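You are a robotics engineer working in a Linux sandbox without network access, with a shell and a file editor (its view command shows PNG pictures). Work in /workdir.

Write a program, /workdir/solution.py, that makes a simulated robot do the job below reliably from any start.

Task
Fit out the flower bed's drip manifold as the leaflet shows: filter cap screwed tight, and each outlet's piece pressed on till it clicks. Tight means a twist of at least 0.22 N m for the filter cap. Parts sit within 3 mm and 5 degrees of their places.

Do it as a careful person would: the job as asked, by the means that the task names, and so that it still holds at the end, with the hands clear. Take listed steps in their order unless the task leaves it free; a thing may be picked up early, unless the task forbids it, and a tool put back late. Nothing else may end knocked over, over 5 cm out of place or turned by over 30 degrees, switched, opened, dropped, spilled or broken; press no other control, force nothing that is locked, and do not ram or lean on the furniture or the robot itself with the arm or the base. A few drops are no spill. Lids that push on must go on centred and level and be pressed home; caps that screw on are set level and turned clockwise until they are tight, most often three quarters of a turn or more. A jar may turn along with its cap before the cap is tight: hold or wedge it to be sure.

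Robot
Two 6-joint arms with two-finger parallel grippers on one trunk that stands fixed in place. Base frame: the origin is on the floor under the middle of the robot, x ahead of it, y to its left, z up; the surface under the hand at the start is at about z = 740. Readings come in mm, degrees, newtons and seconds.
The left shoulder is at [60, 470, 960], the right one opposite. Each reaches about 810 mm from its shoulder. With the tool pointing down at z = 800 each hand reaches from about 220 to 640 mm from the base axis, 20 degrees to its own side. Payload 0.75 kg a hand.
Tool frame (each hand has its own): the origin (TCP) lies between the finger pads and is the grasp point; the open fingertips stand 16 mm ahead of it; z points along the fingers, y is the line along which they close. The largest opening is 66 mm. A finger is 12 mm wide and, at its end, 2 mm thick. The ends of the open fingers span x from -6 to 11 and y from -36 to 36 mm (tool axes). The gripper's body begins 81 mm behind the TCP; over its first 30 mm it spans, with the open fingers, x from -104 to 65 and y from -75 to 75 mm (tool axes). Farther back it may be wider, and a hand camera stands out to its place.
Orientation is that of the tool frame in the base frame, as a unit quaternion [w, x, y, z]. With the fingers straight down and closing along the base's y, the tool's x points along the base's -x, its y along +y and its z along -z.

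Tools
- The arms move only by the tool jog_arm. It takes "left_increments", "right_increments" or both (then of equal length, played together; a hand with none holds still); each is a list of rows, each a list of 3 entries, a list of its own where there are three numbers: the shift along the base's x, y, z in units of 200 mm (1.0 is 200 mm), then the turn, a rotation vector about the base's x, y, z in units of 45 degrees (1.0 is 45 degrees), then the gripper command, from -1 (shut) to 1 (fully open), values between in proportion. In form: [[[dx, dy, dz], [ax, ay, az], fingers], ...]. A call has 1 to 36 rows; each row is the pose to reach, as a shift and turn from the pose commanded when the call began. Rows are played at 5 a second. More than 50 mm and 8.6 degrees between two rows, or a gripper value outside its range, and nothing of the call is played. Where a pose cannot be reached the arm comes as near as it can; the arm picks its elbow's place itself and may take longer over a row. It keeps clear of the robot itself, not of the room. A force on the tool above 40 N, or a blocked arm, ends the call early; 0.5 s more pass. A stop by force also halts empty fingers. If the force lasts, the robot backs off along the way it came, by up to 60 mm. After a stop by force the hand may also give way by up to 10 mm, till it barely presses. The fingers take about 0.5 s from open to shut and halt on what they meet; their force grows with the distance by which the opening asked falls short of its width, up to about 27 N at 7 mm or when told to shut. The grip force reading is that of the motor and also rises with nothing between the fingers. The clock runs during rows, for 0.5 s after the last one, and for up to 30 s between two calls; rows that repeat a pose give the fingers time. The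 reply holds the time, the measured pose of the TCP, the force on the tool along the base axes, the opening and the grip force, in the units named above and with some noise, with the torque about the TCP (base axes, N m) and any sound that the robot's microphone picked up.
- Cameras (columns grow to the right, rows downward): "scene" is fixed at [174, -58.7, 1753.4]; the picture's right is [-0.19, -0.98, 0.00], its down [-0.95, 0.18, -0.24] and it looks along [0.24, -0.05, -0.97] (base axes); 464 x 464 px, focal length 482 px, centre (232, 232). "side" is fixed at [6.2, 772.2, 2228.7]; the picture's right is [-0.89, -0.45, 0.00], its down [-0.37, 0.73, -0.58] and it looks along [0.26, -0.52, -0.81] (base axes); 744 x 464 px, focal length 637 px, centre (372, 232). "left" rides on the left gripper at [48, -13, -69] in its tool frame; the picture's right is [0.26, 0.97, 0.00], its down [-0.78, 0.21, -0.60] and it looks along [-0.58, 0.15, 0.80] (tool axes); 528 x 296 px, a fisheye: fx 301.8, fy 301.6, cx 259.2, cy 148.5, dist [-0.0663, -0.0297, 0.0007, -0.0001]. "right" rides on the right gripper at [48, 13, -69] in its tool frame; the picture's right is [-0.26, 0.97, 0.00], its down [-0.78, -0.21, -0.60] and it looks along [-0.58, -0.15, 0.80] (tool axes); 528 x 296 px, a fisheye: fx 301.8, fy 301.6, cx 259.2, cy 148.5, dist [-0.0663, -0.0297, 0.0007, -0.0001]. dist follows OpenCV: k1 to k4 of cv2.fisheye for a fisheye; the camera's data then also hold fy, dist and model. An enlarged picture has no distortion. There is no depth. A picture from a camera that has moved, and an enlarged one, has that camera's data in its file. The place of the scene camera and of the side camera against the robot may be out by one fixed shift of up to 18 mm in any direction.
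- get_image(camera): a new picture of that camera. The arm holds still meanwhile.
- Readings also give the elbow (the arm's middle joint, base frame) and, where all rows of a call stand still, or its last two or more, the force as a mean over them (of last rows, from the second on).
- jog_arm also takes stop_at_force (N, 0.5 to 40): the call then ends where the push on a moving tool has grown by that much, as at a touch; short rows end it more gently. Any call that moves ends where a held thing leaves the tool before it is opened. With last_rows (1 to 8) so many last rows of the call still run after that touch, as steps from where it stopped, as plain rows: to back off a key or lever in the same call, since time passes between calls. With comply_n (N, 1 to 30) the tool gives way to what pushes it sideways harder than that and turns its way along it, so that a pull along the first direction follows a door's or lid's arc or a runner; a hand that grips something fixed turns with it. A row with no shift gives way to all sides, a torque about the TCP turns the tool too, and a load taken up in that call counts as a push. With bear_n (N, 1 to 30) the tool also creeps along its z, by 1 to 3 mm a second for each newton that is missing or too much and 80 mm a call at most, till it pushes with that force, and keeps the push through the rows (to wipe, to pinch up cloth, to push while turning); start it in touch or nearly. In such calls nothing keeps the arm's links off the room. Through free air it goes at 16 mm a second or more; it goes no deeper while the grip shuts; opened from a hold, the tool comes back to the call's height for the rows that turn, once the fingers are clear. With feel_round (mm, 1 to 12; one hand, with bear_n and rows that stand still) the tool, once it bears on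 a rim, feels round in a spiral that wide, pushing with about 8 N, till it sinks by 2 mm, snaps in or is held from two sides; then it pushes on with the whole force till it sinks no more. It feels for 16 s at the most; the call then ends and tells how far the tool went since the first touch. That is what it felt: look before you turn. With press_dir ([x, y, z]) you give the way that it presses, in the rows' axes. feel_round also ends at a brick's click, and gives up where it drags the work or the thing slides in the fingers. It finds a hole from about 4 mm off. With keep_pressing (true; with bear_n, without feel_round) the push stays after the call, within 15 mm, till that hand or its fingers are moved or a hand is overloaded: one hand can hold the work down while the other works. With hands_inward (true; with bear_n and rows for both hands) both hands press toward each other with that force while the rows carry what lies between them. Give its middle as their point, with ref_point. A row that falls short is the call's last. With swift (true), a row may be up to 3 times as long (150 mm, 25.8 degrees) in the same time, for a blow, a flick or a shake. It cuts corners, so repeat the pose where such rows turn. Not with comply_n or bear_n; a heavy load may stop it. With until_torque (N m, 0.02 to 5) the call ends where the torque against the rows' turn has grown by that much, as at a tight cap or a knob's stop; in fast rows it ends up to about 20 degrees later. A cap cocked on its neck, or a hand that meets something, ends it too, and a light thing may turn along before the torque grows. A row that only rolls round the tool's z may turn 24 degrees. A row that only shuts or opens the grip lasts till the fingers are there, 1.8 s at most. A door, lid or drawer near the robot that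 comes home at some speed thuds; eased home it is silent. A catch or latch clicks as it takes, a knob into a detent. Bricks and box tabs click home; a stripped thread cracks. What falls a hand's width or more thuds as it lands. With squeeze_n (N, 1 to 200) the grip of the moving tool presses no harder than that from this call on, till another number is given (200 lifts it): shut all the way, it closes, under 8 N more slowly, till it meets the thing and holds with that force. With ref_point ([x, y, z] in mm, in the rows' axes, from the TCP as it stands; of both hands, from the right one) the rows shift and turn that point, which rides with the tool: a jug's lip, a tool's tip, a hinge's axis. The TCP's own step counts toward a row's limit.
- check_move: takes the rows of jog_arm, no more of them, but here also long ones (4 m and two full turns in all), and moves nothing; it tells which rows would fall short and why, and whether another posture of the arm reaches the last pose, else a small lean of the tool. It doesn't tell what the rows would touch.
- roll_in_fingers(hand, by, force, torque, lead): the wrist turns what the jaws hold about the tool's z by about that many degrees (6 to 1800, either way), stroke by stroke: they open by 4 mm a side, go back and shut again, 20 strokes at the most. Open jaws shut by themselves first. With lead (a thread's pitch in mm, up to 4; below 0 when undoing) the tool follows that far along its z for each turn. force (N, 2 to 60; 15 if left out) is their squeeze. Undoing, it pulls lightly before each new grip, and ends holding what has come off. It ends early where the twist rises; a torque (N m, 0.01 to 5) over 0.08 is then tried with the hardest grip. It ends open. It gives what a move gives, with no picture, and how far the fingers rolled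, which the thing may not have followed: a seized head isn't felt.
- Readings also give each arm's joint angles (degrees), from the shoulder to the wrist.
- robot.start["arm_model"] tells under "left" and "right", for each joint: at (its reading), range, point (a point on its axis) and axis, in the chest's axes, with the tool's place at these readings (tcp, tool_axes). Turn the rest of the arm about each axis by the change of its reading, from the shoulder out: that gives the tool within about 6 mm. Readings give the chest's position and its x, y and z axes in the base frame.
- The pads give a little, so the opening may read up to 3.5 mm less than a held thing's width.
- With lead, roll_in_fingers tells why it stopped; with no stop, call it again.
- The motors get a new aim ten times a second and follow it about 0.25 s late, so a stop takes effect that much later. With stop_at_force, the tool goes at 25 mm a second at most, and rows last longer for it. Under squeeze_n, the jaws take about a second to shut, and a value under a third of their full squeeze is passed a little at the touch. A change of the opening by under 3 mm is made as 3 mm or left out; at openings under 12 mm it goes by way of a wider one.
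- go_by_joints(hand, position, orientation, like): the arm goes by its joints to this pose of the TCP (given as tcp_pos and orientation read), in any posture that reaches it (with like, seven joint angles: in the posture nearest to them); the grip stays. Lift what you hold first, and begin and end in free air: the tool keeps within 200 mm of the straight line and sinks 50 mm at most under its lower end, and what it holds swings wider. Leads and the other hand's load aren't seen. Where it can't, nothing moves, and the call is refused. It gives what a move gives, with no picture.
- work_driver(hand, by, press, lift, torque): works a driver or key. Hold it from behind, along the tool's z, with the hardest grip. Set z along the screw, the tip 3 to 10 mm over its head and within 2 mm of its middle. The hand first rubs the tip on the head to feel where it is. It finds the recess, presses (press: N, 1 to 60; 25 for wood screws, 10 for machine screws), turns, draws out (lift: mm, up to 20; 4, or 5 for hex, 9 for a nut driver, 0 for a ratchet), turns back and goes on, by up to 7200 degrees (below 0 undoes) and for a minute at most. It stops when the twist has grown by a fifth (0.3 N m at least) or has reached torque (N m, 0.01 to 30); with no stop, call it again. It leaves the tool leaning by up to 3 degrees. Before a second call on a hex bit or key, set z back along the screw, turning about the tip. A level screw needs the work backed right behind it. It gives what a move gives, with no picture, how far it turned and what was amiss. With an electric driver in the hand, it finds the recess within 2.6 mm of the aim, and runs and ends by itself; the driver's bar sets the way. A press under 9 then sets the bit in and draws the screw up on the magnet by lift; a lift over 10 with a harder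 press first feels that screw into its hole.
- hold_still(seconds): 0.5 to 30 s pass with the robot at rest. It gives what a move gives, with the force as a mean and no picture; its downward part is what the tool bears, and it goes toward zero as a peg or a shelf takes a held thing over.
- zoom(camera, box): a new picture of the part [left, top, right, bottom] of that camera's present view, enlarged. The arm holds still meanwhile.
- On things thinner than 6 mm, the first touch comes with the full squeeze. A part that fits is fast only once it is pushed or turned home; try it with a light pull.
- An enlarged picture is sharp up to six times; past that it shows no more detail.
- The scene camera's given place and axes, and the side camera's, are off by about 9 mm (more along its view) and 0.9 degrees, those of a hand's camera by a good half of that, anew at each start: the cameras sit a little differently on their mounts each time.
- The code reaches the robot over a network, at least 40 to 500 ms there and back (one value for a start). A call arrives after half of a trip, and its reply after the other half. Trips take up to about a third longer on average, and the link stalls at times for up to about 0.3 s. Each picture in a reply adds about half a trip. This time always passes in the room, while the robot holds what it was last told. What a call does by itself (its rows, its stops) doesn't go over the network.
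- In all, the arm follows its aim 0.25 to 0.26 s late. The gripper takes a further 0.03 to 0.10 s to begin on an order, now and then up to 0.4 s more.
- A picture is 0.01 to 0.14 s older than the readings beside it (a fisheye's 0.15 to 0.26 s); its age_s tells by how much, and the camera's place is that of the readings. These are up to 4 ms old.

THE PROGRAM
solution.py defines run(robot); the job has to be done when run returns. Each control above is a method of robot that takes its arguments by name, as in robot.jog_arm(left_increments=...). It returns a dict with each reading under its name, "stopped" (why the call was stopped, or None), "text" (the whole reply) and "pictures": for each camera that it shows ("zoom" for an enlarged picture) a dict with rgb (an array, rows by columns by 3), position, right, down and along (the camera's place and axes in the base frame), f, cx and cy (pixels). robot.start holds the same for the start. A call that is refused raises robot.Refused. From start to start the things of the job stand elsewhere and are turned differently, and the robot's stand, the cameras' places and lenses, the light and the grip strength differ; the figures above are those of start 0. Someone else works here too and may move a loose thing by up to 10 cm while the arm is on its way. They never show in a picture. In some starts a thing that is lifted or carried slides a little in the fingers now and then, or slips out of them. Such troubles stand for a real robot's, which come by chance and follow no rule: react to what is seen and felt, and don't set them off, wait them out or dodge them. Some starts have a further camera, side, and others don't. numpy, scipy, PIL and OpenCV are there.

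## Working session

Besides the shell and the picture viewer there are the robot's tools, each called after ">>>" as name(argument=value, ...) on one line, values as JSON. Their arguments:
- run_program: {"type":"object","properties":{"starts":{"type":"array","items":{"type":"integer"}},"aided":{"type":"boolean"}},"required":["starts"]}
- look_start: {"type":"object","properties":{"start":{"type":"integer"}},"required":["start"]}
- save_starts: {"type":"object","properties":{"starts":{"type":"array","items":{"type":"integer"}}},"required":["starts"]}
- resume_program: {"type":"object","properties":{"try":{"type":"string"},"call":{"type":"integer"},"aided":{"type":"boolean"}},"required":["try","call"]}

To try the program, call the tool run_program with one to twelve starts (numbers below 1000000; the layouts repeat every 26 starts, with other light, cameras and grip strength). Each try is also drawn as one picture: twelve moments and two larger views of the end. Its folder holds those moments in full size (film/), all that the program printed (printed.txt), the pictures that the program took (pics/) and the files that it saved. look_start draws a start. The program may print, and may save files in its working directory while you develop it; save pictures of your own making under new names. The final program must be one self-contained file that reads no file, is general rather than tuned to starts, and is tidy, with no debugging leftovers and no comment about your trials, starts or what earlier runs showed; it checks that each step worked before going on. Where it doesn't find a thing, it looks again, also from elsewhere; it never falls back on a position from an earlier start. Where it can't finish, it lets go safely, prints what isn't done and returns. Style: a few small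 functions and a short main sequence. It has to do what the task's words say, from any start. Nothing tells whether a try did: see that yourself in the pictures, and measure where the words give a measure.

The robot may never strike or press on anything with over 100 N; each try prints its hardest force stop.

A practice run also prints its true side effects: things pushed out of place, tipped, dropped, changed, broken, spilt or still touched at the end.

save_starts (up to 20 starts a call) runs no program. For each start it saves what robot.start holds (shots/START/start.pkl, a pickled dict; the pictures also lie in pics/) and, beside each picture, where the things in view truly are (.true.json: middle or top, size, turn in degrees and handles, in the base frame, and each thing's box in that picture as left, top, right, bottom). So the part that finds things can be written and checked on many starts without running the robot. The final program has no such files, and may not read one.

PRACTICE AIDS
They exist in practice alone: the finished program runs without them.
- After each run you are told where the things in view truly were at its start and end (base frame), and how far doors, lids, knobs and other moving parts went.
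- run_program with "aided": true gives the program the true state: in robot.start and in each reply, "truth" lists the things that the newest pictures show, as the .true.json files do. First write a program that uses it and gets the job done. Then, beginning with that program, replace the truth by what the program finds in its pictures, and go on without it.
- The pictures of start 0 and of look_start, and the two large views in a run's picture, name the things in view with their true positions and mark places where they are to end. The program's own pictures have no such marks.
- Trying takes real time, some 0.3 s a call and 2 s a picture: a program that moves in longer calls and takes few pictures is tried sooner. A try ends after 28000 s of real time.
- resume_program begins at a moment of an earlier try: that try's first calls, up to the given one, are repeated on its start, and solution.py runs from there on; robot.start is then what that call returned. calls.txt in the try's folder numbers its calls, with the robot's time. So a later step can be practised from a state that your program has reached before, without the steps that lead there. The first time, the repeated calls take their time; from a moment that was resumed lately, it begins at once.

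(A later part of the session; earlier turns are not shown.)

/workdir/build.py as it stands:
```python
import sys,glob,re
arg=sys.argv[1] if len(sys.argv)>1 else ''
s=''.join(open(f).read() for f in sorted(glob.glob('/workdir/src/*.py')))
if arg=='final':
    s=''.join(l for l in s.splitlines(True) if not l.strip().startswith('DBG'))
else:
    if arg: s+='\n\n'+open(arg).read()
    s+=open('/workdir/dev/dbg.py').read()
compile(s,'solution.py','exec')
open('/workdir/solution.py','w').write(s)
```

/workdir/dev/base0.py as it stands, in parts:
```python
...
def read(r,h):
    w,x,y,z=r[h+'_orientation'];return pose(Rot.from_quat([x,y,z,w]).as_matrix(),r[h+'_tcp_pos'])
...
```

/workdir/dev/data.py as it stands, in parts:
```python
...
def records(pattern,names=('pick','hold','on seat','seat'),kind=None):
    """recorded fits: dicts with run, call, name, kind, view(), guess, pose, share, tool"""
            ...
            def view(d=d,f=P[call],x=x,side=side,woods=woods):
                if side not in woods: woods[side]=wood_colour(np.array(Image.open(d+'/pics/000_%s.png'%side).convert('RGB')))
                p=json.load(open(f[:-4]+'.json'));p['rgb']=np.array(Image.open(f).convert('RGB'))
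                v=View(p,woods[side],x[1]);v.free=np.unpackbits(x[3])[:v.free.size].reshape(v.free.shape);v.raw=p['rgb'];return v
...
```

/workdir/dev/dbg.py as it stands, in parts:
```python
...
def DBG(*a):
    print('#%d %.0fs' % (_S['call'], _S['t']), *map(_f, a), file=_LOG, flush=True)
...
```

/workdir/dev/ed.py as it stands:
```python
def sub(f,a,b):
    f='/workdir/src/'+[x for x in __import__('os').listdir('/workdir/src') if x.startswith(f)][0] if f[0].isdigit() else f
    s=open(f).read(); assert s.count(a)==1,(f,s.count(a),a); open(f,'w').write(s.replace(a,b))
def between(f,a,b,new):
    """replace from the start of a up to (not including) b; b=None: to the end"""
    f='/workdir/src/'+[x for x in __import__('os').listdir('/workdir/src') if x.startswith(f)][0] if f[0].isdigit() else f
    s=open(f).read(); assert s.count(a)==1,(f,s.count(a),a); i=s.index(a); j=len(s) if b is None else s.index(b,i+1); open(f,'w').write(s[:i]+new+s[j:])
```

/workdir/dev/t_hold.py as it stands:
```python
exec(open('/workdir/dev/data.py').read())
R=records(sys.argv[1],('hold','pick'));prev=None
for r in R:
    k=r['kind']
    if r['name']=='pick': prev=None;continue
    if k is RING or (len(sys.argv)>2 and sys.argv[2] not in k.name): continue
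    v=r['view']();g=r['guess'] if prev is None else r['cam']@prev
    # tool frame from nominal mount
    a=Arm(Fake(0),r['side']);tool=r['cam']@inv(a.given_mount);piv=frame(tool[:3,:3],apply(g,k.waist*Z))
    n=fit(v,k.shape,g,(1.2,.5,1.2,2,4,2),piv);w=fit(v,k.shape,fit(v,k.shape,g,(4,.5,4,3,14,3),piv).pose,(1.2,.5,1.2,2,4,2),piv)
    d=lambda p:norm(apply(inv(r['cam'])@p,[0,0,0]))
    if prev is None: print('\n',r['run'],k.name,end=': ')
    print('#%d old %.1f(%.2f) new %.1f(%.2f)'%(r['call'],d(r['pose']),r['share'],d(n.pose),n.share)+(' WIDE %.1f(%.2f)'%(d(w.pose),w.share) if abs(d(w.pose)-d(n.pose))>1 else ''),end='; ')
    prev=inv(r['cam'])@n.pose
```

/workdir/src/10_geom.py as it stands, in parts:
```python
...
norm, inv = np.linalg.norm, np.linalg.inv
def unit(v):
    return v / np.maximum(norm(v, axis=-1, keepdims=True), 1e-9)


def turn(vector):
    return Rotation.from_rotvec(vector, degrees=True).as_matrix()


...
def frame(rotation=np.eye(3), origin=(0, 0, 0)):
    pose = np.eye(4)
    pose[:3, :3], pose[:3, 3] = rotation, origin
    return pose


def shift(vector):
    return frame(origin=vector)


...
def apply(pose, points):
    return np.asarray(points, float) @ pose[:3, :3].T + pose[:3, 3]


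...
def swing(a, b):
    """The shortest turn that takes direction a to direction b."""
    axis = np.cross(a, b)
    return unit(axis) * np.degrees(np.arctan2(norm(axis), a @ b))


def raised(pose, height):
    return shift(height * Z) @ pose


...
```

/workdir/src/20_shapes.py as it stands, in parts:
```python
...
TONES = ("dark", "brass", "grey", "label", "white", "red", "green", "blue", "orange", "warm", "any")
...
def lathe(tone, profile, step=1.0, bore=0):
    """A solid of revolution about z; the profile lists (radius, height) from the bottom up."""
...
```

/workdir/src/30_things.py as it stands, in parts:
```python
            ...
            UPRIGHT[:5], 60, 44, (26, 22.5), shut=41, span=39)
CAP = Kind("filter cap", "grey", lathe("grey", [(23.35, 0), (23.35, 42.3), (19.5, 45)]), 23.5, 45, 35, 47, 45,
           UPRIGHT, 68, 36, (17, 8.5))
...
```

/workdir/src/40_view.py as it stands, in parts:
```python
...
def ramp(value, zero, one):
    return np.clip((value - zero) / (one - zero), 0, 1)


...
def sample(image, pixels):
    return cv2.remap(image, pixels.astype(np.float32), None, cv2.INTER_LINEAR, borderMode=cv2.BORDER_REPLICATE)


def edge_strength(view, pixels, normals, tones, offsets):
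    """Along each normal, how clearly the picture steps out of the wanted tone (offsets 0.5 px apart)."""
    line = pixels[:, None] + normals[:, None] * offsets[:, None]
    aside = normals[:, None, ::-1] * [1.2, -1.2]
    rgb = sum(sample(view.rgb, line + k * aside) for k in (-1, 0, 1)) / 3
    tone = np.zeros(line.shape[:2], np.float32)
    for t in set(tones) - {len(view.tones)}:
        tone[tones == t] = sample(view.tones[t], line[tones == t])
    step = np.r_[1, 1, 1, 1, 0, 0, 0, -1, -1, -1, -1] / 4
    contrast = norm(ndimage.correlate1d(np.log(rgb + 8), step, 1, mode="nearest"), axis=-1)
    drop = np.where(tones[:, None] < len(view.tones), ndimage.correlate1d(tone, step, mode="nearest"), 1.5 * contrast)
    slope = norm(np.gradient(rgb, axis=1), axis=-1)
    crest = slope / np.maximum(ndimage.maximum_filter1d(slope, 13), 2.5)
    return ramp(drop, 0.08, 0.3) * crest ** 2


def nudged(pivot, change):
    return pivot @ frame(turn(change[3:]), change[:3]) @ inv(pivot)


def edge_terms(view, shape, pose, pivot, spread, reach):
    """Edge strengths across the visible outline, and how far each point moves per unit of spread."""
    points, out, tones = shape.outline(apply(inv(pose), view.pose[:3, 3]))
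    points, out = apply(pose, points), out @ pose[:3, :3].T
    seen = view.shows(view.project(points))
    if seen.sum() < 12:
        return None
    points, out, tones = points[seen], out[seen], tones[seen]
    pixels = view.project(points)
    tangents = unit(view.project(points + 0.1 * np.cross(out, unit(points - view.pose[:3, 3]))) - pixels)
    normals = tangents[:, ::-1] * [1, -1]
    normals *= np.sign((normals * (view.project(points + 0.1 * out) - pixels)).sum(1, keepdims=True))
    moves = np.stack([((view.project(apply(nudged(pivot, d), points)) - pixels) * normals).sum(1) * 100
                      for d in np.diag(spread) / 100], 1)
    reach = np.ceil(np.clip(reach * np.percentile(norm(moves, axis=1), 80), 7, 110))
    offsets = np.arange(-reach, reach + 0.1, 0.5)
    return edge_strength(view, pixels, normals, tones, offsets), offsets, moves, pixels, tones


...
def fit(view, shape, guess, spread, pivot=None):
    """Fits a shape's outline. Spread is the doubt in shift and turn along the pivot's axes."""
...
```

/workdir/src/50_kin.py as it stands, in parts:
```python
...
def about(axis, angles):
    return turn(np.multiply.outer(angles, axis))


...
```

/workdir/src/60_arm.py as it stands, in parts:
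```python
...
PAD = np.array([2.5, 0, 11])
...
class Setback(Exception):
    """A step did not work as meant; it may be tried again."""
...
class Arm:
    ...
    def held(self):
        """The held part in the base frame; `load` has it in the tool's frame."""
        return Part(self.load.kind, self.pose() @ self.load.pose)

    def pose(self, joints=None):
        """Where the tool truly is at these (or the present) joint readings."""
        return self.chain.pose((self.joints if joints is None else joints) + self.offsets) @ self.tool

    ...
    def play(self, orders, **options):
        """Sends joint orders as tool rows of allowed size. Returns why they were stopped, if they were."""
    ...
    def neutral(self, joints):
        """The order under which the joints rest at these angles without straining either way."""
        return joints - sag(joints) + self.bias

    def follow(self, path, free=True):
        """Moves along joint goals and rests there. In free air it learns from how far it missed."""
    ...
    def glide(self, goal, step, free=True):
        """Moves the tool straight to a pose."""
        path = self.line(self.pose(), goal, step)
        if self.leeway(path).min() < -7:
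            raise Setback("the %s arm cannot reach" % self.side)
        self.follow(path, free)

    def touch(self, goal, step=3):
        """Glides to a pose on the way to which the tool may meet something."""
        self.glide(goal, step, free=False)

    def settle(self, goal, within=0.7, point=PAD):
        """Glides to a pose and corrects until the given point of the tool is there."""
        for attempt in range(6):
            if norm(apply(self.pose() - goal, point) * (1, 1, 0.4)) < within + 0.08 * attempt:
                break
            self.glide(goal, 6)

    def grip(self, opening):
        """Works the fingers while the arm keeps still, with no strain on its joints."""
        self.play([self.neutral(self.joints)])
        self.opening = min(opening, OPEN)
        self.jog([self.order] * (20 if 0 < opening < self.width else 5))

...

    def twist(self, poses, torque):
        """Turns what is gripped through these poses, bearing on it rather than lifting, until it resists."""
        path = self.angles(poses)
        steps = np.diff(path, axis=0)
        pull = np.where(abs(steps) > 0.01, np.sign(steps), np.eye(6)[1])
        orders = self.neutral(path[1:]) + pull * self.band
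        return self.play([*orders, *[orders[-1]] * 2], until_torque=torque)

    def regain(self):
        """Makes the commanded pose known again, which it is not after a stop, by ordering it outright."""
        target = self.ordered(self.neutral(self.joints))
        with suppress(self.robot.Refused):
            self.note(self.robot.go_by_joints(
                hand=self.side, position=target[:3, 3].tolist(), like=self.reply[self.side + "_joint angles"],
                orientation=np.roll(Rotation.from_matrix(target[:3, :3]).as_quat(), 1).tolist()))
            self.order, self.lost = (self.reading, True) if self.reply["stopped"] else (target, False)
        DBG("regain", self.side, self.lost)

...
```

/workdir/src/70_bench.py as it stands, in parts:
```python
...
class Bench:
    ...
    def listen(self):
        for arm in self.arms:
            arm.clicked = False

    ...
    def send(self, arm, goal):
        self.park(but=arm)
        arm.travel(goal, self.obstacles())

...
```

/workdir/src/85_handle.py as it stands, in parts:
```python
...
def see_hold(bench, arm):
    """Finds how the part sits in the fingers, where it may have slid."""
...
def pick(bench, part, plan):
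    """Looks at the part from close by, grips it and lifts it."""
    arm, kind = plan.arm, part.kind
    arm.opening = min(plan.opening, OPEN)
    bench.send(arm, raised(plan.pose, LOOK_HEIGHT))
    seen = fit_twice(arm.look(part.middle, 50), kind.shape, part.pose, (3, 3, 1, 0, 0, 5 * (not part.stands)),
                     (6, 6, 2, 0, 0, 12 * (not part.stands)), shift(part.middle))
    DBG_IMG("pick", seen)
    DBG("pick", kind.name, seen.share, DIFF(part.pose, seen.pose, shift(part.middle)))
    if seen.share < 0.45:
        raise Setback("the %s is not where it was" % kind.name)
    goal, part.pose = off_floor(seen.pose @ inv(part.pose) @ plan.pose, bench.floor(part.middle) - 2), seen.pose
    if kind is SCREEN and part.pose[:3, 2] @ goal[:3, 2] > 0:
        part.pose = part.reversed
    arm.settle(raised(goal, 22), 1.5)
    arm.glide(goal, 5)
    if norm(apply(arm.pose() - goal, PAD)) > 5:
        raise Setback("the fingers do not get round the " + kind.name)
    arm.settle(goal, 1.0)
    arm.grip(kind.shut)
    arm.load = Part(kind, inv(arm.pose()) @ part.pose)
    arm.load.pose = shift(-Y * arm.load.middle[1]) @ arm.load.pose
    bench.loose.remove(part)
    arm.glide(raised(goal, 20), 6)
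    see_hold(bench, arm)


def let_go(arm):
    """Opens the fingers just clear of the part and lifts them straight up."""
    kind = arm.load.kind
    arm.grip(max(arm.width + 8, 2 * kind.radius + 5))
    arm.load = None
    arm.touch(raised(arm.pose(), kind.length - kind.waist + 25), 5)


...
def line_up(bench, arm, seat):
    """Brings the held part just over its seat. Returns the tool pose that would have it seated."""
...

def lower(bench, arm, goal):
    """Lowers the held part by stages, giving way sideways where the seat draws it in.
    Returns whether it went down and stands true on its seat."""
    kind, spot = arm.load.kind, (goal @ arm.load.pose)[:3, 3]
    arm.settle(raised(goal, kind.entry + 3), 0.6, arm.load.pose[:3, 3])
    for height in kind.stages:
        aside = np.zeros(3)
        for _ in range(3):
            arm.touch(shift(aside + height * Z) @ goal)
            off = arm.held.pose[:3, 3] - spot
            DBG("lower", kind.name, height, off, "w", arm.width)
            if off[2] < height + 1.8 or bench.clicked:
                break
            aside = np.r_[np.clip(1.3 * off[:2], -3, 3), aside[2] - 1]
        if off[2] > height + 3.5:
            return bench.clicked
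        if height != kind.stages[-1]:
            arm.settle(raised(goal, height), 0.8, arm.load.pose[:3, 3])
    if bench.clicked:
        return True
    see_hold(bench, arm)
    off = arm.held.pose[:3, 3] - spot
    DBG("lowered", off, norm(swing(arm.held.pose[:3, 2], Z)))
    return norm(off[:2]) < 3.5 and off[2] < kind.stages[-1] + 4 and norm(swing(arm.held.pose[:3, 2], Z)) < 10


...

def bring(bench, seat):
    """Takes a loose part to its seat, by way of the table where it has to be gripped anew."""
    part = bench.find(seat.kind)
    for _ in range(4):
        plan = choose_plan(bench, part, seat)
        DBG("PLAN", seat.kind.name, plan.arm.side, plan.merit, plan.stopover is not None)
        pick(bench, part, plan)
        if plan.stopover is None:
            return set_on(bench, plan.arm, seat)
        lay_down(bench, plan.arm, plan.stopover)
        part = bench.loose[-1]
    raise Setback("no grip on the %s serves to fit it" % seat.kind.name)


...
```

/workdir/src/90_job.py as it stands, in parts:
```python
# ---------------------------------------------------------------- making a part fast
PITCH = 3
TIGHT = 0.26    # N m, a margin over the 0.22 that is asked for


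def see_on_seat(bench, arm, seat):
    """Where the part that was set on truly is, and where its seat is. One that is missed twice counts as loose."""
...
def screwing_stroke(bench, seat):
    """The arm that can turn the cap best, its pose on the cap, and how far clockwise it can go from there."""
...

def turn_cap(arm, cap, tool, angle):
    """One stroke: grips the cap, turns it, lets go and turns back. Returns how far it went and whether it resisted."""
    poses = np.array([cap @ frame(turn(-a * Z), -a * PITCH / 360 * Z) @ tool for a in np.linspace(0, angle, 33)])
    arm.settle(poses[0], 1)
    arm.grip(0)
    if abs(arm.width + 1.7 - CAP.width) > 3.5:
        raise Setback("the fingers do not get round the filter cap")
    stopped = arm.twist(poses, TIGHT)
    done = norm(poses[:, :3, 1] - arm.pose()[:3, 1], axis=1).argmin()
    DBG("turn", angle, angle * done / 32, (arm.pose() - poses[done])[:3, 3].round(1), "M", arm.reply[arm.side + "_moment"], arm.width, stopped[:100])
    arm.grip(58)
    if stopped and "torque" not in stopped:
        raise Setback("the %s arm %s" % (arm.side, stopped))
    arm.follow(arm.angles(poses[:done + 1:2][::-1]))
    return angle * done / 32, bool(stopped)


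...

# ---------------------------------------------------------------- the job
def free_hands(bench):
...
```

```bash
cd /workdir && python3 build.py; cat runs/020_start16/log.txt
```

```text
0 128.4 [-0.3, -0.81, 0.03] 44.5 32.2 [([469.0, -17.0, 781.0], -92.0), ([472.0, 91.0, 831.0], 102.0)] 
1 124.2 [0.57, 0.62, 0.07] 44.5 32.2 [([469.0, -17.0, 781.0], -92.0), ([472.0, 91.0, 831.0], 98.0)] 
2 120.1 [-0.33, -0.85, 0.07] 44.5 31.9 [([469.0, -17.0, 781.0], -92.0), ([472.0, 91.0, 831.0], 94.0)] 
3 115.9 [0.61, 0.58, 0.06] 44.5 31.6 [([469.0, -17.0, 781.0], -92.0), ([472.0, 91.0, 831.0], 90.0)] 
4 111.8 [-0.38, -0.35, 0.08] 44.5 31.7 [([469.0, -17.0, 781.0], -92.0), ([472.0, 91.0, 831.0], 86.0)] 
5 107.9 [0.63, 0.48, 0.05] 44.5 31.0 [([469.0, -17.0, 781.0], -92.0), ([472.0, 91.0, 831.0], 82.0)] 
6 103.6 [0.66, 0.48, 0.06] 44.5 31.7 [([469.0, -17.0, 781.0], -92.0), ([472.0, 91.0, 831.0], 78.0)] 
7 99.4 [0.16, 0.12, 0.07] 44.5 31.4 [([469.0, -17.0, 781.0], -92.0), ([472.0, 91.0, 831.0], 74.0)] 
8 95.5 [0.34, 0.13, 0.03] 44.5 32.4 [([469.0, -17.0, 781.0], -92.0), ([472.0, 91.0, 831.0], 70.0)] 
9 91.6 [0.34, 0.1, 0.07] 44.5 31.6 [([469.0, -17.0, 781.0], -92.0), ([472.0, 91.0, 831.0], 66.0)] 
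10 87.2 [0.25, -0.06, 0.07] 44.5 31.8 [([469.0, -17.0, 781.0], -92.0), ([472.0, 91.0, 831.0], 62.0)] 
11 83.3 [-0.03, -0.48, 0.01] 44.5 31.7 [([469.0, -17.0, 781.0], -92.0), ([472.0, 91.0, 831.0], 58.0)] 
12 79.1 [0.22, -0.13, 0.05] 44.5 32.4 [([469.0, -17.0, 781.0], -92.0), ([472.0, 91.0, 831.0], 54.0)] 
13 75.1 [0.2, -0.08, 0.03] 44.5 32.3 [([469.0, -17.0, 781.0], -92.0), ([472.0, 91.0, 831.0], 50.0)] 
14 71.1 [0.07, -0.26, 0.07] 44.5 32.0 [([469.0, -17.0, 781.0], -92.0), ([472.0, 91.0, 831.0], 46.0)] 
15 66.8 [0.05, -0.27, 0.1] 44.5 31.6 [([469.0, -17.0, 781.0], -92.0), ([472.0, 91.0, 831.0], 42.0)] 
16 62.9 [-0.04, -0.42, 0.16] 44.5 31.4 [([469.0, -17.0, 781.0], -92.0), ([472.0, 91.0, 830.0], 38.0)] 
17 59.8 [-0.01, -0.42, 0.36] 44.5 32.4 [([469.0, -17.0, 781.0], -92.0), ([472.0, 91.0, 830.0], 35.0)] 
18 57.0 [-0.13, -0.36, 0.7] 44.5 31.7 [([469.0, -17.0, 781.0], -92.0), ([472.0, 91.0, 830.0], 33.0)] 
19 52.5 [-0.06, -0.22, 0.62] 44.8 32.1 [([469.0, -17.0, 781.0], -92.0), ([473.0, 91.0, 830.0], 32.0)] 
20 47.8 [-0.21, -0.11, 0.51] 44.5 32.0 [([470.0, -17.0, 781.0], -92.0), ([474.0, 91.0, 830.0], 32.0)] 
21 43.5 [-0.21, -0.06, 0.38] 43.7 29.5 [([471.0, -17.0, 781.0], -92.0), ([475.0, 91.0, 830.0], 32.0)] 
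22 39.5 [-0.14, -0.36, 0.4] 42.9 27.4 [([472.0, -18.0, 781.0], -93.0), ([477.0, 90.0, 830.0], 31.0)] 
23 37.0 [0.62, 0.12, 0.74] 42.9 27.6 [([472.0, -18.0, 781.0], -93.0), ([478.0, 90.0, 830.0], 31.0)] 
24 32.4 [-0.41, -0.21, 0.6] 42.9 26.5 [([473.0, -18.0, 781.0], -93.0), ([480.0, 90.0, 830.0], 30.0)] 
25 29.4 [-0.28, -0.37, 0.94] 42.6 31.8 [([475.0, -18.0, 781.0], -94.0), ([483.0, 89.0, 830.0], 29.0)] 
26 27.0 [-0.06, -0.32, 1.37] 42.6 31.8 [([475.0, -18.0, 781.0], -94.0), ([483.0, 89.0, 830.0], 27.0)] 
27 20.7 [0.67, 0.02, 0.83] 40.3 32.0 [([477.0, -19.0, 781.0], -95.0), ([486.0, 89.0, 830.0], 26.0)] 
28 14.3 [0.04, 0.01, 0.13] 36.1 27.7 [([479.0, -20.0, 781.0], -95.0), ([489.0, 87.0, 830.0], 26.0)] 
29 9.9 [-0.37, -0.24, 0.02] 0.0 22.3 [([485.0, -27.0, 781.0], -97.0), ([498.0, 80.0, 830.0], 24.0)] 
30 6.1 [-0.4, -0.27, 0.05] 0.0 22.2 [([485.0, -27.0, 781.0], -97.0), ([498.0, 80.0, 830.0], 24.0)] 
31 2.2 [-0.38, -0.29, 0.04] 0.0 22.1 [([485.0, -27.0, 781.0], -97.0), ([498.0, 80.0, 830.0], 24.0)] 
32 -1.7 [-0.11, 0.04, 0.04] 0.0 21.6 [([485.0, -27.0, 781.0], -97.0), ([498.0, 80.0, 830.0], 24.0)] 
33 -5.7 [-0.14, -0.4, 0.05] 0.0 22.4 [([485.0, -27.0, 781.0], -97.0), ([498.0, 80.0, 830.0], 24.0)] 
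34 -9.6 [-0.35, -0.23, 0.05] 0.0 22.5 [([485.0, -27.0, 781.0], -97.0), ([498.0, 80.0, 830.0], 24.0)] 
35 -13.4 [-0.32, -0.19, 0.04] 0.0 22.3 [([485.0, -27.0, 781.0], -97.0), ([498.0, 80.0, 830.0], 24.0)] 
```

View /workdir/v/a.png

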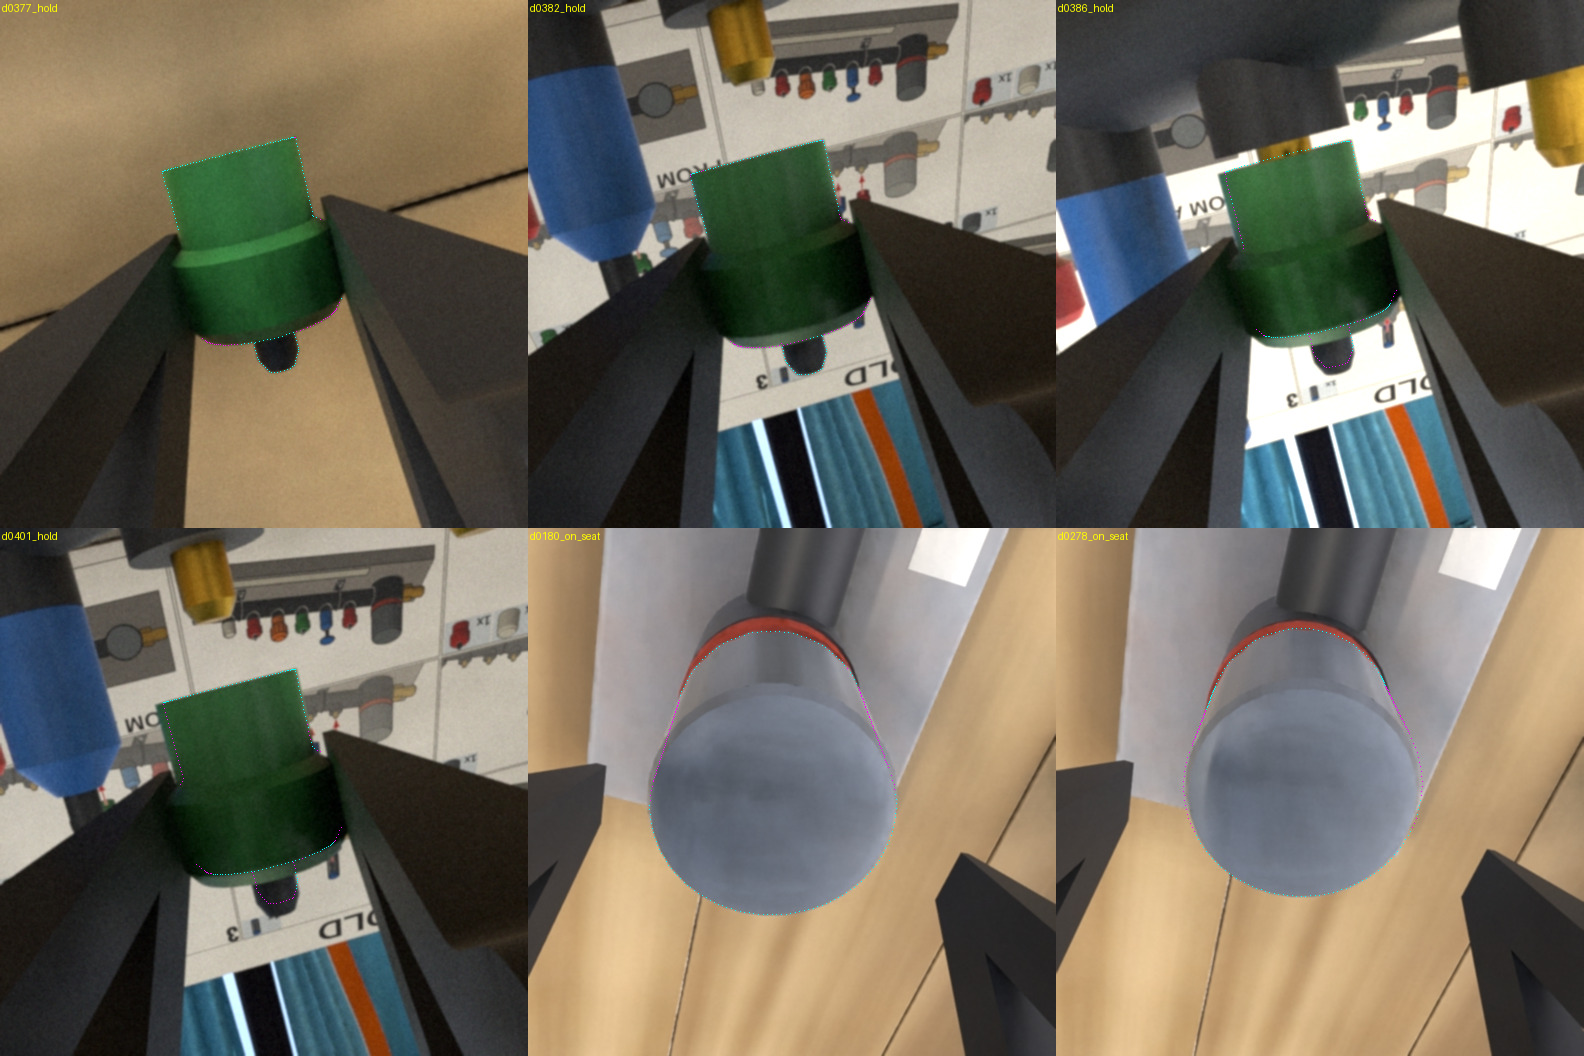

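```bash
cd /workdir; python3 - <<'E'
exec(open('/workdir/dev/ed.py').read())
between('40','def edge_strength(','def nudged(','''def edge_strength(view, pixels, normals, tones, offsets, rim):
    """Along each normal, how clearly the picture steps out of the wanted tone (offsets 0.5 px apart).
    A step counts for less if the tone shows only `rim` pixels inside it, as at a glossy edge."""
    line = pixels[:, None] + normals[:, None] * offsets[:, None]
    aside = normals[:, None, ::-1] * [1.2, -1.2]
    rgb = sum(sample(view.rgb, line + k * aside) for k in (-1, 0, 1)) / 3
    step = np.r_[1, 1, 1, 1, 0, 0, 0, -1, -1, -1, -1] / 4
    contrast = 1.5 * norm(ndimage.correlate1d(np.log(rgb + 8), step, 1, mode="nearest"), axis=-1)
    drop, deep = contrast.copy(), contrast.copy()
    for t in set(tones) - {TONES.index("any")}:
        own = tones == t
        tone, inside = (sample(view.tones[t], line[own] - depth * normals[own, None]) for depth in (0, rim))
        drop[own] = ndimage.correlate1d(tone, step, mode="nearest")
        deep[own] = np.minimum(deep[own], inside + ndimage.correlate1d(tone, np.minimum(step, 0), mode="nearest"))
    slope = norm(np.gradient(rgb, axis=1), axis=-1)
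    crest = slope / np.maximum(ndimage.maximum_filter1d(slope, 13), 2.5)
    return np.maximum(ramp(drop, 0.08, 0.3), 0.8 * ramp(deep, 0.12, 0.35)) * crest ** 2


''')
sub('40','''    return edge_strength(view, pixels, normals, tones, offsets), offsets''','''    rim = 2 * view.focal / norm(points - view.pose[:3, 3], axis=1).mean()
    return edge_strength(view, pixels, normals, tones, offsets, rim), offsets''')
E
cat > dev/t_cap.py <<'E'
exec(open('/workdir/dev/data.py').read())
R=records('01[5-9]*',kind=[CAP])
for r in R:
    v=r['view']();out=[]
    for tone in('grey','any'):
        sh=lathe(tone,[(23.35,0),(23.35,42.3),(19.5,45)])
        if r['name']=='on seat':
            g=r['guess'].copy();g[2,3]-=round((g[2,3]-808)/5)*5
            for sp in (1.5,.4):
                f=max((fit(v,sh,raised(g,h),(.8,.8,2,sp,sp,0)) for h in(0,5,10)),key=lambda f:f.share);out.append('%s %.2f %s'%(tone,f.share,(f.pose-g)[:3,3].round(1)))
        else:
            f=fit(v,sh,r['guess'],(3,3,1,0,0,0) if r['name']=='pick' else (1.2,1.2,1.2,3,3,0),r['guess']@shift(35*Z));out.append('%s %.2f %s'%(tone,f.share,(f.pose-r['guess'])[:3,3].round(1) if r['name']=='pick' else (inv(r['cam'])@f.pose)[:3,3].round(1)))
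    print(r['run'],r['call'],r['name'],*out)
E
python3 dev/t_cap.py; python3 dev/t_hold.py '019*' | cut -c1-330
```

```text
015_start1 89 pick grey 0.69 [-1.1  0.7 -0.3] any 0.67 [-1.1  0.7 -0.2]
015_start1 94 hold grey 0.80 [ -2.5 -20.4 114.8] any 0.83 [ -2.5 -20.4 114.7]
015_start1 99 hold grey 0.59 [ -2.8 -20.8 115.1] any 0.77 [ -2.8 -20.7 115.3]
015_start20 95 pick grey 0.72 [-0.1 -0.9  0.9] any 0.68 [-0.1 -0.9  0.9]
015_start20 100 hold grey 0.83 [ -4.1 -27.7 105.4] any 0.81 [ -4.1 -27.8 105.3]
015_start20 104 hold grey 0.53 [ -4.2 -27.8 105.5] any 0.78 [ -4.2 -27.8 105.3]
018_start2 106 pick grey 0.87 [ 1.6  0.3 -2.7] any 0.86 [ 1.6  0.3 -2.7]
018_start2 112 hold grey 0.84 [  0.6 -35.2 121.2] any 0.73 [  0.6 -35.2 121.1]
018_start2 116 hold grey 0.62 [  0.6 -35.2 121. ] any 0.77 [  0.7 -35.3 121. ]
018_start2 121 hold grey 0.72 [  0.7 -35.5 121.3] any 0.79 [  0.7 -35.6 121.4]
018_start2 127 on seat grey 0.54 [-0.2  0.3  6.2] grey 0.53 [-0.   0.3  7.4] any 0.76 [-0.4  0.   8.2] any 0.76 [-0.2  0.   8.1]
018_start6 179 pick grey 0.86 [0.3 0.1 0.1] any 0.84 [0.3 0.1 0.1]
018_start6 186 hold grey 0.69 [ 10.3 -48.7  98.2] any 0.93 [ 10.3 -48.7  98.2]
018_start6 191 hold grey 0.56 [ 10.3 -48.7  98. ] any 0.76 [ 10.3 -49.5  97.6]
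018_start6 200 hold grey 0.57 [ 10.3 -48.8  98.1] any 0.77 [ 10.3 -49.5  97.7]
018_start6 209 on seat grey 0.76 [0.3 0.5 9.1] grey 0.76 [0.3 0.5 9.1] any 0.86 [0.3 0.4 9.1] any 0.85 [0.3 0.4 9.1]
019_start16 152 pick grey 0.70 [2.9 0.5 0.8] any 0.69 [2.9 0.5 0.9]
019_start16 161 hold grey 0.84 [  3.1 -27.9 120.8] any 0.80 [  3.  -27.9 120.8]
019_start16 166 hold grey 0.49 [  3.  -28.  121.3] any 0.74 [  3.  -27.9 121.1]
019_start16 174 hold grey 0.54 [  3.4 -27.1 121. ] any 0.73 [  3.5 -27.  120.9]
019_start16 180 on seat grey 0.52 [0.2 0.1 6.1] grey 0.50 [0.2 0.1 7.2] any 0.80 [-0.  -0.   6.3] any 0.75 [0.  0.  7.2]
019_start16 278 on seat grey 0.54 [-0.1  0.1  0.1] grey 0.50 [-0.1  0.3 -1.1] any 0.76 [-0.1  0.2 -1.1] any 0.76 [-0.1  0.2 -1.1]
019_start6 135 pick grey 0.86 [-0.5 -0.1 -0.2] any 0.84 [-0.5 -0.1 -0.2]
019_start6 143 hold grey 0.67 [ 10.6 -49.2  99.1] any 0.93 [ 10.6 -49.2  99. ]
019_start6 148 hold grey 0.38 [ 10.5 -49.1  99. ] any 0.79 [ 10.6 -49.2  99. ]
019_start6 159 hold grey 0.48 [ 10.8 -50.4  99.5] any 0.82 [ 10.9 -50.5  99.7]
019_start6 168 on seat grey 0.76 [-0.1 -0.4  8.9] grey 0.76 [-0.2 -0.4  8.9] any 0.85 [-0.2 -0.5  8.9] any 0.85 [-0.2 -0.5  8.9]
019_start6 288 on seat grey 0.73 [-0.3 -0.4 -0.1] grey 0.73 [-0.3 -0.5 -0.1] any 0.83 [-0.3 -0.4 -0.1] any 0.83 [-0.3 -0.5 -0.1]

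 019_start16 stopper: #89 old 104.1(0.97) new 104.1(0.97); #92 old 104.3(0.97) new 104.3(0.97); 
 019_start16 filter screen: #105 old 133.0(0.81) new 133.0(0.89); #109 old 132.7(0.78) new 132.7(0.79); #115 old 133.4(0.83) new 133.5(0.43) WIDE 135.0(0.44); 
 019_start16 filter cap: #161 old 124.0(0.84) new 124.0(0.84); #166 old 124.2(0.46) new 124.3(0.48); #174 old 123.6(0.51) new 124.0(0.54); 
 019_start16 red dripper: #293 old 87.1(0.93) new 87.1(0.94); #295 old 87.2(0.87) new 87.2(0.88); 
 019_start16 red dripper: #312 old 97.6(0.99) new 97.6(0.99); #317 old 97.6(0.87) new 97.6(0.90); #322 old 97.7(0.85) new 97.6(0.88); 
 019_start16 sprayer: #343 old 96.5(0.77) new 96.3(0.87); #348 old 96.2(0.71) new 96.2(0.79); #358 old 96.1(0.73) new 96.0(0.82); #362 old 96.3(0.67) new 96.0(0.76); 
 019_start16 green dripper: #383 old 101.3(0.73) new 101.3(0.77); #386 old 101.3(0.73) new 101.3(0.80); 
 019_start16 green dripper: #401 old 96.6(0.85) new 96.6(0.95); #406 old 96.6(0.59) new 96.5(0.77); #415 old 95.8(0.59) new 95.6(0.77); #426 old 95.8(0.70) new 95.6(0.87); #429 old 95.3(0.58) new 95.1(0.79); 
 019_start16 bubbler: #452 old 105.5(0.86) new 105.5(0.86); #454 old 105.5(0.87) new 105.5(0.87); 
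 019_start16 bubbler: #468 old 98.3(0.93) new 98.3(0.93); #472 old 100.6(0.87) new 100.6(0.88); #482 old 100.0(0.85) new 100.1(0.86); #485 old 100.0(0.84) new 100.1(0.74); 
 019_start16 red dripper: #509 old 96.8(0.98) new 96.8(0.98); #513 old 96.9(0.54) new 96.9(0.63); #522 old 96.3(0.56) new 96.3(0.65); #527 old 96.2(0.53) new 96.2(0.64); 
 019_start16 stopper: #551 old 106.8(0.95) new 106.8(0.95); #556 old 107.0(0.89) new 107.0(0.89); #567 old 106.8(0.97) new 106.8(0.97); #571 old 106.7(0.98) new 106.7(0.98); 
 019_start6 filter screen: #60 old 124.8(0.91) new 124.8(0.91); #65 old 124.4(0.89) new 124.4(0.89); #74 old 124.7(0.89) new 124.6(0.42); 
 019_start6 filter cap: #143 old 111.1(0.65) new 111.1(0.67); #148 old 111.0(0.38) new 111.0(0.38); #159 old 112.1(0.49) new 112.1(0.49); 
 019_start6 red dripper: #297 old 105.4(0.96) new 105.4(0.96); #300 old 105.3(0.98) new 105.3(0.98); 
 019_start6 red dripper: #314 old 99.9(0.98) new 99.9(0.98); #319 old 99.8(0.91) new 99.8(0.92); #323 old 99.6(0.81) new 99.6(0.82); 
 019_start6 sprayer: #342 old 100.4(0.71) new 100.3(0.83); #347 old 100.1(0.78) new 100.0(0.82); #354 old 100.0(0.75) new 99.8(0.81); 
 019_start6 green dripper: #377 old 96.6(0.75) new 96.6(0.92); #382 old 96.6(0.60) new 96.4(0.84); #386 old 101.7(0.53) new 96.3(0.82); #391 old 102.8(0.58) new 96.4(0.86); #401 old 102.9(0.58) new 96.4(0.85); #410 old 102.7(0.56) new 96.4(0.86); #420 old 102.6(0.56) new 96.4(0.85); #429 old 102.5(0.52) new 96.4(0.86); 
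 019_start6 green dripper: #460 old 99.2(0.72) new 98.5(0.77); #464 old 98.4(0.72) new 98.3(0.85); #472 old 98.0(0.71) new 97.9(0.87); 
 019_start6 bubbler: #500 old 88.6(0.80) new 88.7(0.80); #502 old 88.7(0.78) new 88.6(0.78); 
 019_start6 bubbler: #514 old 100.2(0.95) new 100.2(0.95); #518 old 100.2(0.78) new 100.1(0.85); #522 old 100.2(0.82) new 100.1(0.89); 
 019_start6 red dripper: #541 old 106.6(0.88) new 106.6(0.88); #543 old 106.6(0.86) new 106.6(0.86); 
 019_start6 red dripper: #556 old 99.9(0.98) new 99.9(0.98); #561 old 99.8(0.83) new 99.8(0.83); #566 old 99.7(0.90) new 99.7(0.91); 
 019_start6 stopper: #586 old 106.6(0.93) new 106.6(0.93); #590 old 106.8(0.93) new 106.8(0.93); #598 old 106.6(0.93) new 106.6(0.93); 
```

```bash
cd /workdir && grep -B22 "SETBACK" runs/019_start16/log.txt | grep -v recognise | cut -c1-230; grep "calibrated\|mount" runs/019_start16/log.txt;  sed -n '/^#343/,$p' runs/019_start16/log.txt | grep " seat \|lower" | cut -c1-100
```

```text
#39 107s mount right 0.97 [ 51.41  10.68 -69.91]
#40 107s sighting right 0.78 891.00 [ 17.02   7.3  108.87  31.03  52.73 -73.85]
#41 113s    mv r 15 [ 393.1 -165.3  997. ] err [-0.1  0.6 -2.1] miss [-0.08 -0.24 -0.04  0.04  0.1  -0.15] pull [ 1.  1. -1. -1.  1.  1.] bias [-0.01 -0.08  0.02  0.06  0.03 -0.06] band [0.13 1.26 0.46 0.1  0.2  0.09]
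#42 113s sighting right 0.69 632.47 [41.52 18.21 77.49  3.6  82.99  0.43]
#43 121s    mv r 28 [ 197.4 -646.5 1020. ] err [0.2 0.1 0.7] miss [-0.    0.08  0.08 -0.05 -0.    0.21] pull [-1. -1.  1. -1.  0. -1.] bias [-0.03 -0.14  0.01  0.07  0.05 -0.1 ] band [0.11 1.22 0.46 0.09 0.21 0.07]
#43 121s calibrated [466.37 -20.92 740.  ] -92.06 [([-0.21,  0.1 , -0.48,  1.43,  0.66, -0.71]), ([ 0.95,  0.19, -0.02, -3.48,  0.99, -0.35])] [([-1.25, -0.67,  0.11]), ([-1.41,  0.25,  0.61])] [1.11 0.61 0.81 1.73 0.65 0.59]
#44 121s camera scene 0.67
#45 121s camera side 0.82
#55 121s EARLY stopper 0 0.16
#57 152s    mv l 41 [552.8  17.7 800.1] err [2.2 0.2 1. ] miss [ 0.12 -0.37  0.5  -0.01 -0.42  0.19] pull [-1.  1. -1. -1. -1.  1.] bias [-0.04  0.03 -0.1   0.04 -0.01 -0.06] band [0.19 1.22 0.43 0.05 0.27 0.16]
#58 152s pick stopper 0.98 [ 1.  -0.   1.2  0.   0.   0. ]
#59 155s    mv l 3 [553.7  17.6 783.3] err [0.6 0.6 1.8] miss [ 0.    0.28 -0.25  0.12  0.08 -0.15] pull [ 0.  1.  1. -1. -1.  1.] bias [-0.01 -0.06  0.03  0.03 -0.12 -0.01] band [0.17 1.17 0.36 0.05 0.33 0.19]
#60 158s    mv l 5 [553.7  17.6 761.3] err [ 0.9 -1.7  4.6] miss [-0.01  0.16  0.5  -0.28 -0.31  0.49] pull [ 1.  1. -1. -1. -1.  1.] bias [-0.01  0.01 -0.03  0.06 -0.1  -0.05] band [0.17 1.21 0.32 0.04 0.32 0.17]
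#60 158s SETBACK the fingers do not get round the stopper
#11 31s mount left 0.62 [ 48.97 -15.23 -67.07]
#14 39s mount left 0.94 [ 49.18 -15.16 -66.91]
#27 81s mount right 0.88 [ 51.57  10.34 -69.79]
#30 88s mount right 0.84 [ 51.45  10.6  -69.89]
#33 93s mount right 0.74 [ 51.45  10.53 -70.05]
#36 102s mount right 0.88 [ 51.45  10.47 -69.95]
#39 107s mount right 0.97 [ 51.41  10.68 -69.91]
#43 121s calibrated [466.37 -20.92 740.  ] -92.06 [([-0.21,  0.1 , -0.48,  1.43,  0.66, -0.71]), ([ 0.95,  0.19, -0.02, -3.48,  0.99, -0.35])] [([-1.25, -0.67,  0.11]), ([-1.41,  0.25,  0.61])] [1.11 0.61 0.81 1.73 0.65 0.59]
#252 655s TEXT left ['stopped in row 15 (left hand): the torque grew by the amount asked; the commanded pose is now the measured one']
#252 655s turn 64.00 26.00 [-0.9  0.3 -1.1] M [-0.23, -0.11, -0.03] 44.50 stopped in row 15 (left hand): the torque grew by the amount asked; the commanded pose is now the me
#261 676s TEXT left ['stopped in row 30 (left hand): the torque grew by the amount asked; the commanded pose is now the measured one']
#261 676s turn 32.00 27.00 [-1.1 -0.2  1.6] M [-0.59, -0.52, -0.09] 44.80 stopped in row 30 (left hand): the torque grew by the amount asked; the commanded pose is now the me
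#270 697s TEXT left ['stopped in row 23 (left hand): the torque grew by the amount asked; the commanded pose is now the measured one']
#270 697s turn 32.00 17.00 [-0.7  0.2 -1.3] M [-0.16, 0.19, -0.09] 44.50 stopped in row 23 (left hand): the torque grew by the amount asked; the commanded pose is now the me
#347 866s seat 0.79 501.18 [ 0.3 -0.2  0.2  0.3  0.  -0. ]
#351 873s lower sprayer 1.20 [0.53 0.78 6.28] w 16.70
#352 875s lower sprayer 1.20 [0.7  0.84 6.25] w 16.70
#353 877s lower sprayer 1.20 [0.93 0.94 6.18] w 16.70
#357 884s seat 0.78 495.79 [-0.1 -0.5 -0.2  0.2  0.1 -0.1]
#361 892s lower sprayer 1.20 [0.38 0.24 2.01] w 16.70
#362 892s lowered [0.05 0.4  1.2 ] 0.59
#367 906s seat 0.80 600.91 [ 0.9 -1.3  0.   0.1 -0.   0.2]
#368 906s on seat sprayer 0.93 325.36 [ 0.9  0.1  2.   0.1  0.5 -0. ]
#405 1016s seat 0.70 462.64 [ 1.2 -1.8 -0.3  0.3  0.1  0.2]
#408 1021s lower green dripper 1.20 [-0.35  1.15  6.53] w 20.50
#409 1023s lower green dripper 1.20 [-0.42  1.7   6.15] w 20.50
#410 1025s lower green dripper 1.20 [-0.49  2.04  6.15] w 20.50
#414 1032s seat 0.70 458.96 [ 0.1 -0.5 -0.5  0.3  0.1  0. ]
#418 1039s lower green dripper 1.20 [3.15 1.45 9.84] w 20.50
#419 1042s lower green dripper 1.20 [4.68 3.45 9.64] w 20.50
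#420 1044s lower green dripper 1.20 [6.57 4.71 9.83] w 20.50
#425 1061s seat 0.88 627.49 [-0.7  1.3 -0.2  0.3  0.2 -0.3]
#428 1067s lower green dripper 1.20 [-0.16  0.39  1.84] w 20.50
#429 1067s lowered [-1.06  0.45  1.14] 1.72
#434 1081s seat 0.74 897.32 [ 0.5 -0.3 -0.1  0.1 -0.1  0.1]
#435 1081s on seat green dripper 0.84 252.12 [ 0.1 -0.8  1.5  0.1  0.4  0. ]
#471 1164s seat 0.74 444.51 [ 0.3 -0.3 -0.7  0.3  0.   0. ]
#475 1172s lower bubbler 1.20 [0.04 0.66 6.5 ] w 23.60
#476 1174s lower bubbler 1.20 [-0.08  1.19  6.45] w 23.60
#477 1176s lower bubbler 1.20 [-0.18  1.89  6.35] w 23.60
#481 1183s seat 0.74 433.19 [ 0.4 -0.1 -0.5  0.3 -0.1  0.1]
#484 1189s lower bubbler 1.20 [-0.56  0.7   1.83] w 23.60
#485 1189s lowered [0.38 0.1  1.1 ] 0.61
#491 1207s seat 0.86 574.99 [-0.2  1.2  0.8  0.4  0.5  0.1]
#492 1207s on seat bubbler 0.67 159.54 [-0.5  0.6  1.6 -0.9 -0.6 -0. ]
#512 1258s seat 0.67 602.37 [ 0.5 -0.3 -0.7  0.3 -0.  -0. ]
#515 1263s lower red dripper 1.20 [1.65 1.82 9.02] w 20.50
#516 1265s lower red dripper 1.20 [1.42 2.43 8.28] w 20.50
#517 1268s lower red dripper 1.20 [1.4  2.64 8.28] w 20.50
#521 1275s seat 0.68 611.74 [ 0.7 -0.3 -0.8  0.3 -0.   0. ]
#526 1284s lower red dripper 1.20 [-0.61  0.9   2.15] w 20.50
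#527 1284s lowered [0.26 0.11 1.05] 0.35
#533 1302s seat 0.78 388.08 [-0.1  1.3  0.1  0.1  0.5  0.1]
#534 1302s on seat red dripper 0.87 237.07 [-0.4  0.4  1.9 -0.5 -0.  -0. ]
#555 1350s seat 0.82 259.38 [ 0.8  0.3  0.   0.2 -0.1  0.1]
#560 1359s lower stopper 1.20 [1.03 1.33 7.79] w 16.70
#561 1361s lower stopper 1.20 [1.26 1.59 7.58] w 16.70
#562 1364s lower stopper 1.20 [1.26 1.53 7.6 ] w 16.70
#566 1372s seat 0.78 1129.79 [ 0.6  0.3 -0.3  0.2 -0.1  0.1]
#570 1379s lower stopper 1.20 [-0.08 -0.16  1.55] w 16.70
#571 1379s lowered [ 0.2  -0.29  1.7 ] 0.51
#576 1391s seat 0.88 349.87 [0.3 1.5 0.2 0.2 0.5 0.1]
#577 1391s on seat stopper 0.99 175.73 [ 0.2  0.3  1.3 -0.6 -0.2 -0. ]
```

```bash
cd /workdir && python3 - <<'E'
exec(open('/workdir/dev/ed.py').read())
sub('30','lathe("grey", [(23.35','lathe("any", [(23.35')
between('85','def lower(bench, arm, goal):','def bring(','''def sink(bench, arm, goal):
    """Lowers the held part to a pose; where it catches on a rim, it is eased to each side in turn."""
    aside = np.zeros(3)
    for angle in (0, 0, 70, -70, 140, -140, 0, 0):
        arm.touch(shift(aside) @ goal)
        off = apply(arm.pose() - goal, arm.load.pose[:3, 3])
        DBG("lower", arm.load.kind.name, off, "w", arm.width)
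        if off[2] < 2 or bench.clicked:
            return True
        aside = 1.4 * (about(Z, angle) @ unit(off * (-1, -1, 0)) - Z)
    return off[2] < 3.5


def lower(bench, arm, goal):
    """Lowers the held part by stages. Returns whether it went down and stands true on its seat."""
    kind, spot = arm.load.kind, (goal @ arm.load.pose)[:3, 3]
    for start, end in zip((kind.entry + 3, *kind.stages), kind.stages):
        arm.settle(raised(goal, start), 0.6, arm.load.pose[:3, 3])
        if not sink(bench, arm, raised(goal, end)):
            return False
    if bench.clicked:
        return True
    see_hold(bench, arm)
    off = arm.held.pose[:3, 3] - spot
    DBG("lowered", off, norm(swing(arm.held.pose[:3, 2], Z)))
    return norm(off[:2]) < 3.5 and off[2] < kind.stages[-1] + 4 and norm(swing(arm.held.pose[:3, 2], Z)) < 10


def set_on(bench, arm, seat):
    """Sets the held part on its seat; after misses it tries farther and nearer, where the camera is least sure."""
    for farther in (0, 0, 0, 2, -2):
        goal = line_up(bench, arm, seat)
        sight = unit((goal @ (arm.load.pose - arm.mount.pose))[:3, 3] * (1, 1, 0))
        bench.listen()
        if lower(bench, arm, shift(farther * sight) @ goal):
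            bench.fitted.append(seat)
            let_go(arm)
            return
        arm.touch(raised(goal, seat.kind.entry + 18))
    raise Setback("the %s does not go onto its seat" % seat.kind.name)


''')
sub('85','''    arm.glide(goal, 5)
    if norm(apply(arm.pose() - goal, PAD)) > 5:
        raise Setback("the fingers do not get round the " + kind.name)
    arm.settle(goal, 1.0)
''','''    arm.touch(goal, 5)
    if norm(apply(arm.pose() - goal, PAD)) < 9:
        arm.settle(goal, 1.0)
    if norm(apply(arm.pose() - goal, PAD)) > 5:
        raise Setback("the fingers do not get round the " + kind.name)
''')
between('60','    def twist(self','    def regain','''    def twist(self, poses, **options):
        """Turns what is gripped through these poses, bearing on it rather than lifting it."""
        path = self.angles(poses)
        steps = np.diff(path, axis=0)
        pull = np.where(abs(steps) > 0.03, np.sign(steps), np.eye(6)[1])
        orders = self.neutral(path[1:]) + pull * self.band
        stopped = self.play([*orders, orders[-1]], **options)
        if stopped and "torque" not in stopped:
            raise Setback("the %s arm %s" % (self.side, stopped))

''')
sub('90','''PITCH = 3
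TIGHT = 0.26    # N m, a margin over the 0.22 that is asked for
''','''LEAD = 3 / 360      # mm that the cap sinks for each degree
TIGHT = 0.3         # N m beyond what the free cap reads: a margin over the 0.22 that is asked for
''')
between('90','def turn_cap(','# ---------------------------------------------------------------- the job','''def is_tight(twists):
    """Whether the twist has lately been well over that of the free cap, twice."""
    free = np.median([0.15] + [twist for twist in twists if twist < 0.4])
    return sum(twist > max(free, 0) + TIGHT for twist in twists[-4:]) > 1


def turn_cap(arm, poses, free, twists):
    """One stroke: grips the cap, turns it, lets go and turns back. Past the first `free` poses it goes
    one at a time and notes the twist, until the cap is tight. Returns the pose at which it ended."""
    arm.settle(poses[0], 1)
    arm.grip(0)
    at = 0
    while at < len(poses) - 1 and not is_tight(twists):
        if abs(arm.width + 1.7 - CAP.width) > 4:
            raise Setback("the fingers have no good hold on the filter cap")
        if at == 1 and free > 1:
            arm.twist(poses[1:free + 1], until_torque=0.5)
            at, free = max(norm(poses[:, :3, 1] - arm.pose()[:3, 1], axis=1).argmin(), 1), 0
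        else:
            arm.twist(poses[at:at + 2])
            at += 1
        twists.append(arm.reply[arm.side + "_moment"][2])
    DBG("turn", at, len(poses), (arm.pose() - poses[at])[:3, 3].round(1), arm.width, len(twists), " ".join("%d" % (100 * t) for t in twists[-min(at, 60):]))
    arm.grip(58)
    arm.follow(arm.angles(poses[:at + 1:2][::-1]))
    return at


def screw_tight(bench, seat):
    """Turns the cap clockwise, stroke by stroke, until it is felt to be tight and seen to be down on the ring."""
    arm, tool, sweep = screwing_stroke(bench, seat)
    angles = np.arange(0, sweep + 1, 4)
    stroke = np.array([frame(turn(-angle * Z), -angle * LEAD * Z) @ tool for angle in angles])
    arm.opening = 58
    bench.send(arm, raised(bench.manifold @ seat.pose @ tool, 42))
    seen, place = see_on_seat(bench, arm, seat)
    height, twists = seen[2, 3] - place[2, 3], []
    DBG("stroke", arm.side, sweep, np.degrees(np.arccos(-tool[2, 2])), height)
    while height > -6 and not is_tight(twists):
        free = np.count_nonzero(height - angles[1:] * LEAD > 1.5)
        height -= LEAD * angles[turn_cap(arm, raised(place, max(height, 0)) @ stroke, free, twists)]
    arm.touch(raised(place @ tool, 42), 6)
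    seen, place = see_on_seat(bench, arm, seat)
    if not is_tight(twists) or seen[2, 3] - place[2, 3] > 4:
        raise Setback("the filter cap is not tight yet")
    print("The filter cap stopped at a twist of %.2f N m." % max(twists[-4:]))


''')
E
python3 build.py
```

```text
(no output)
```

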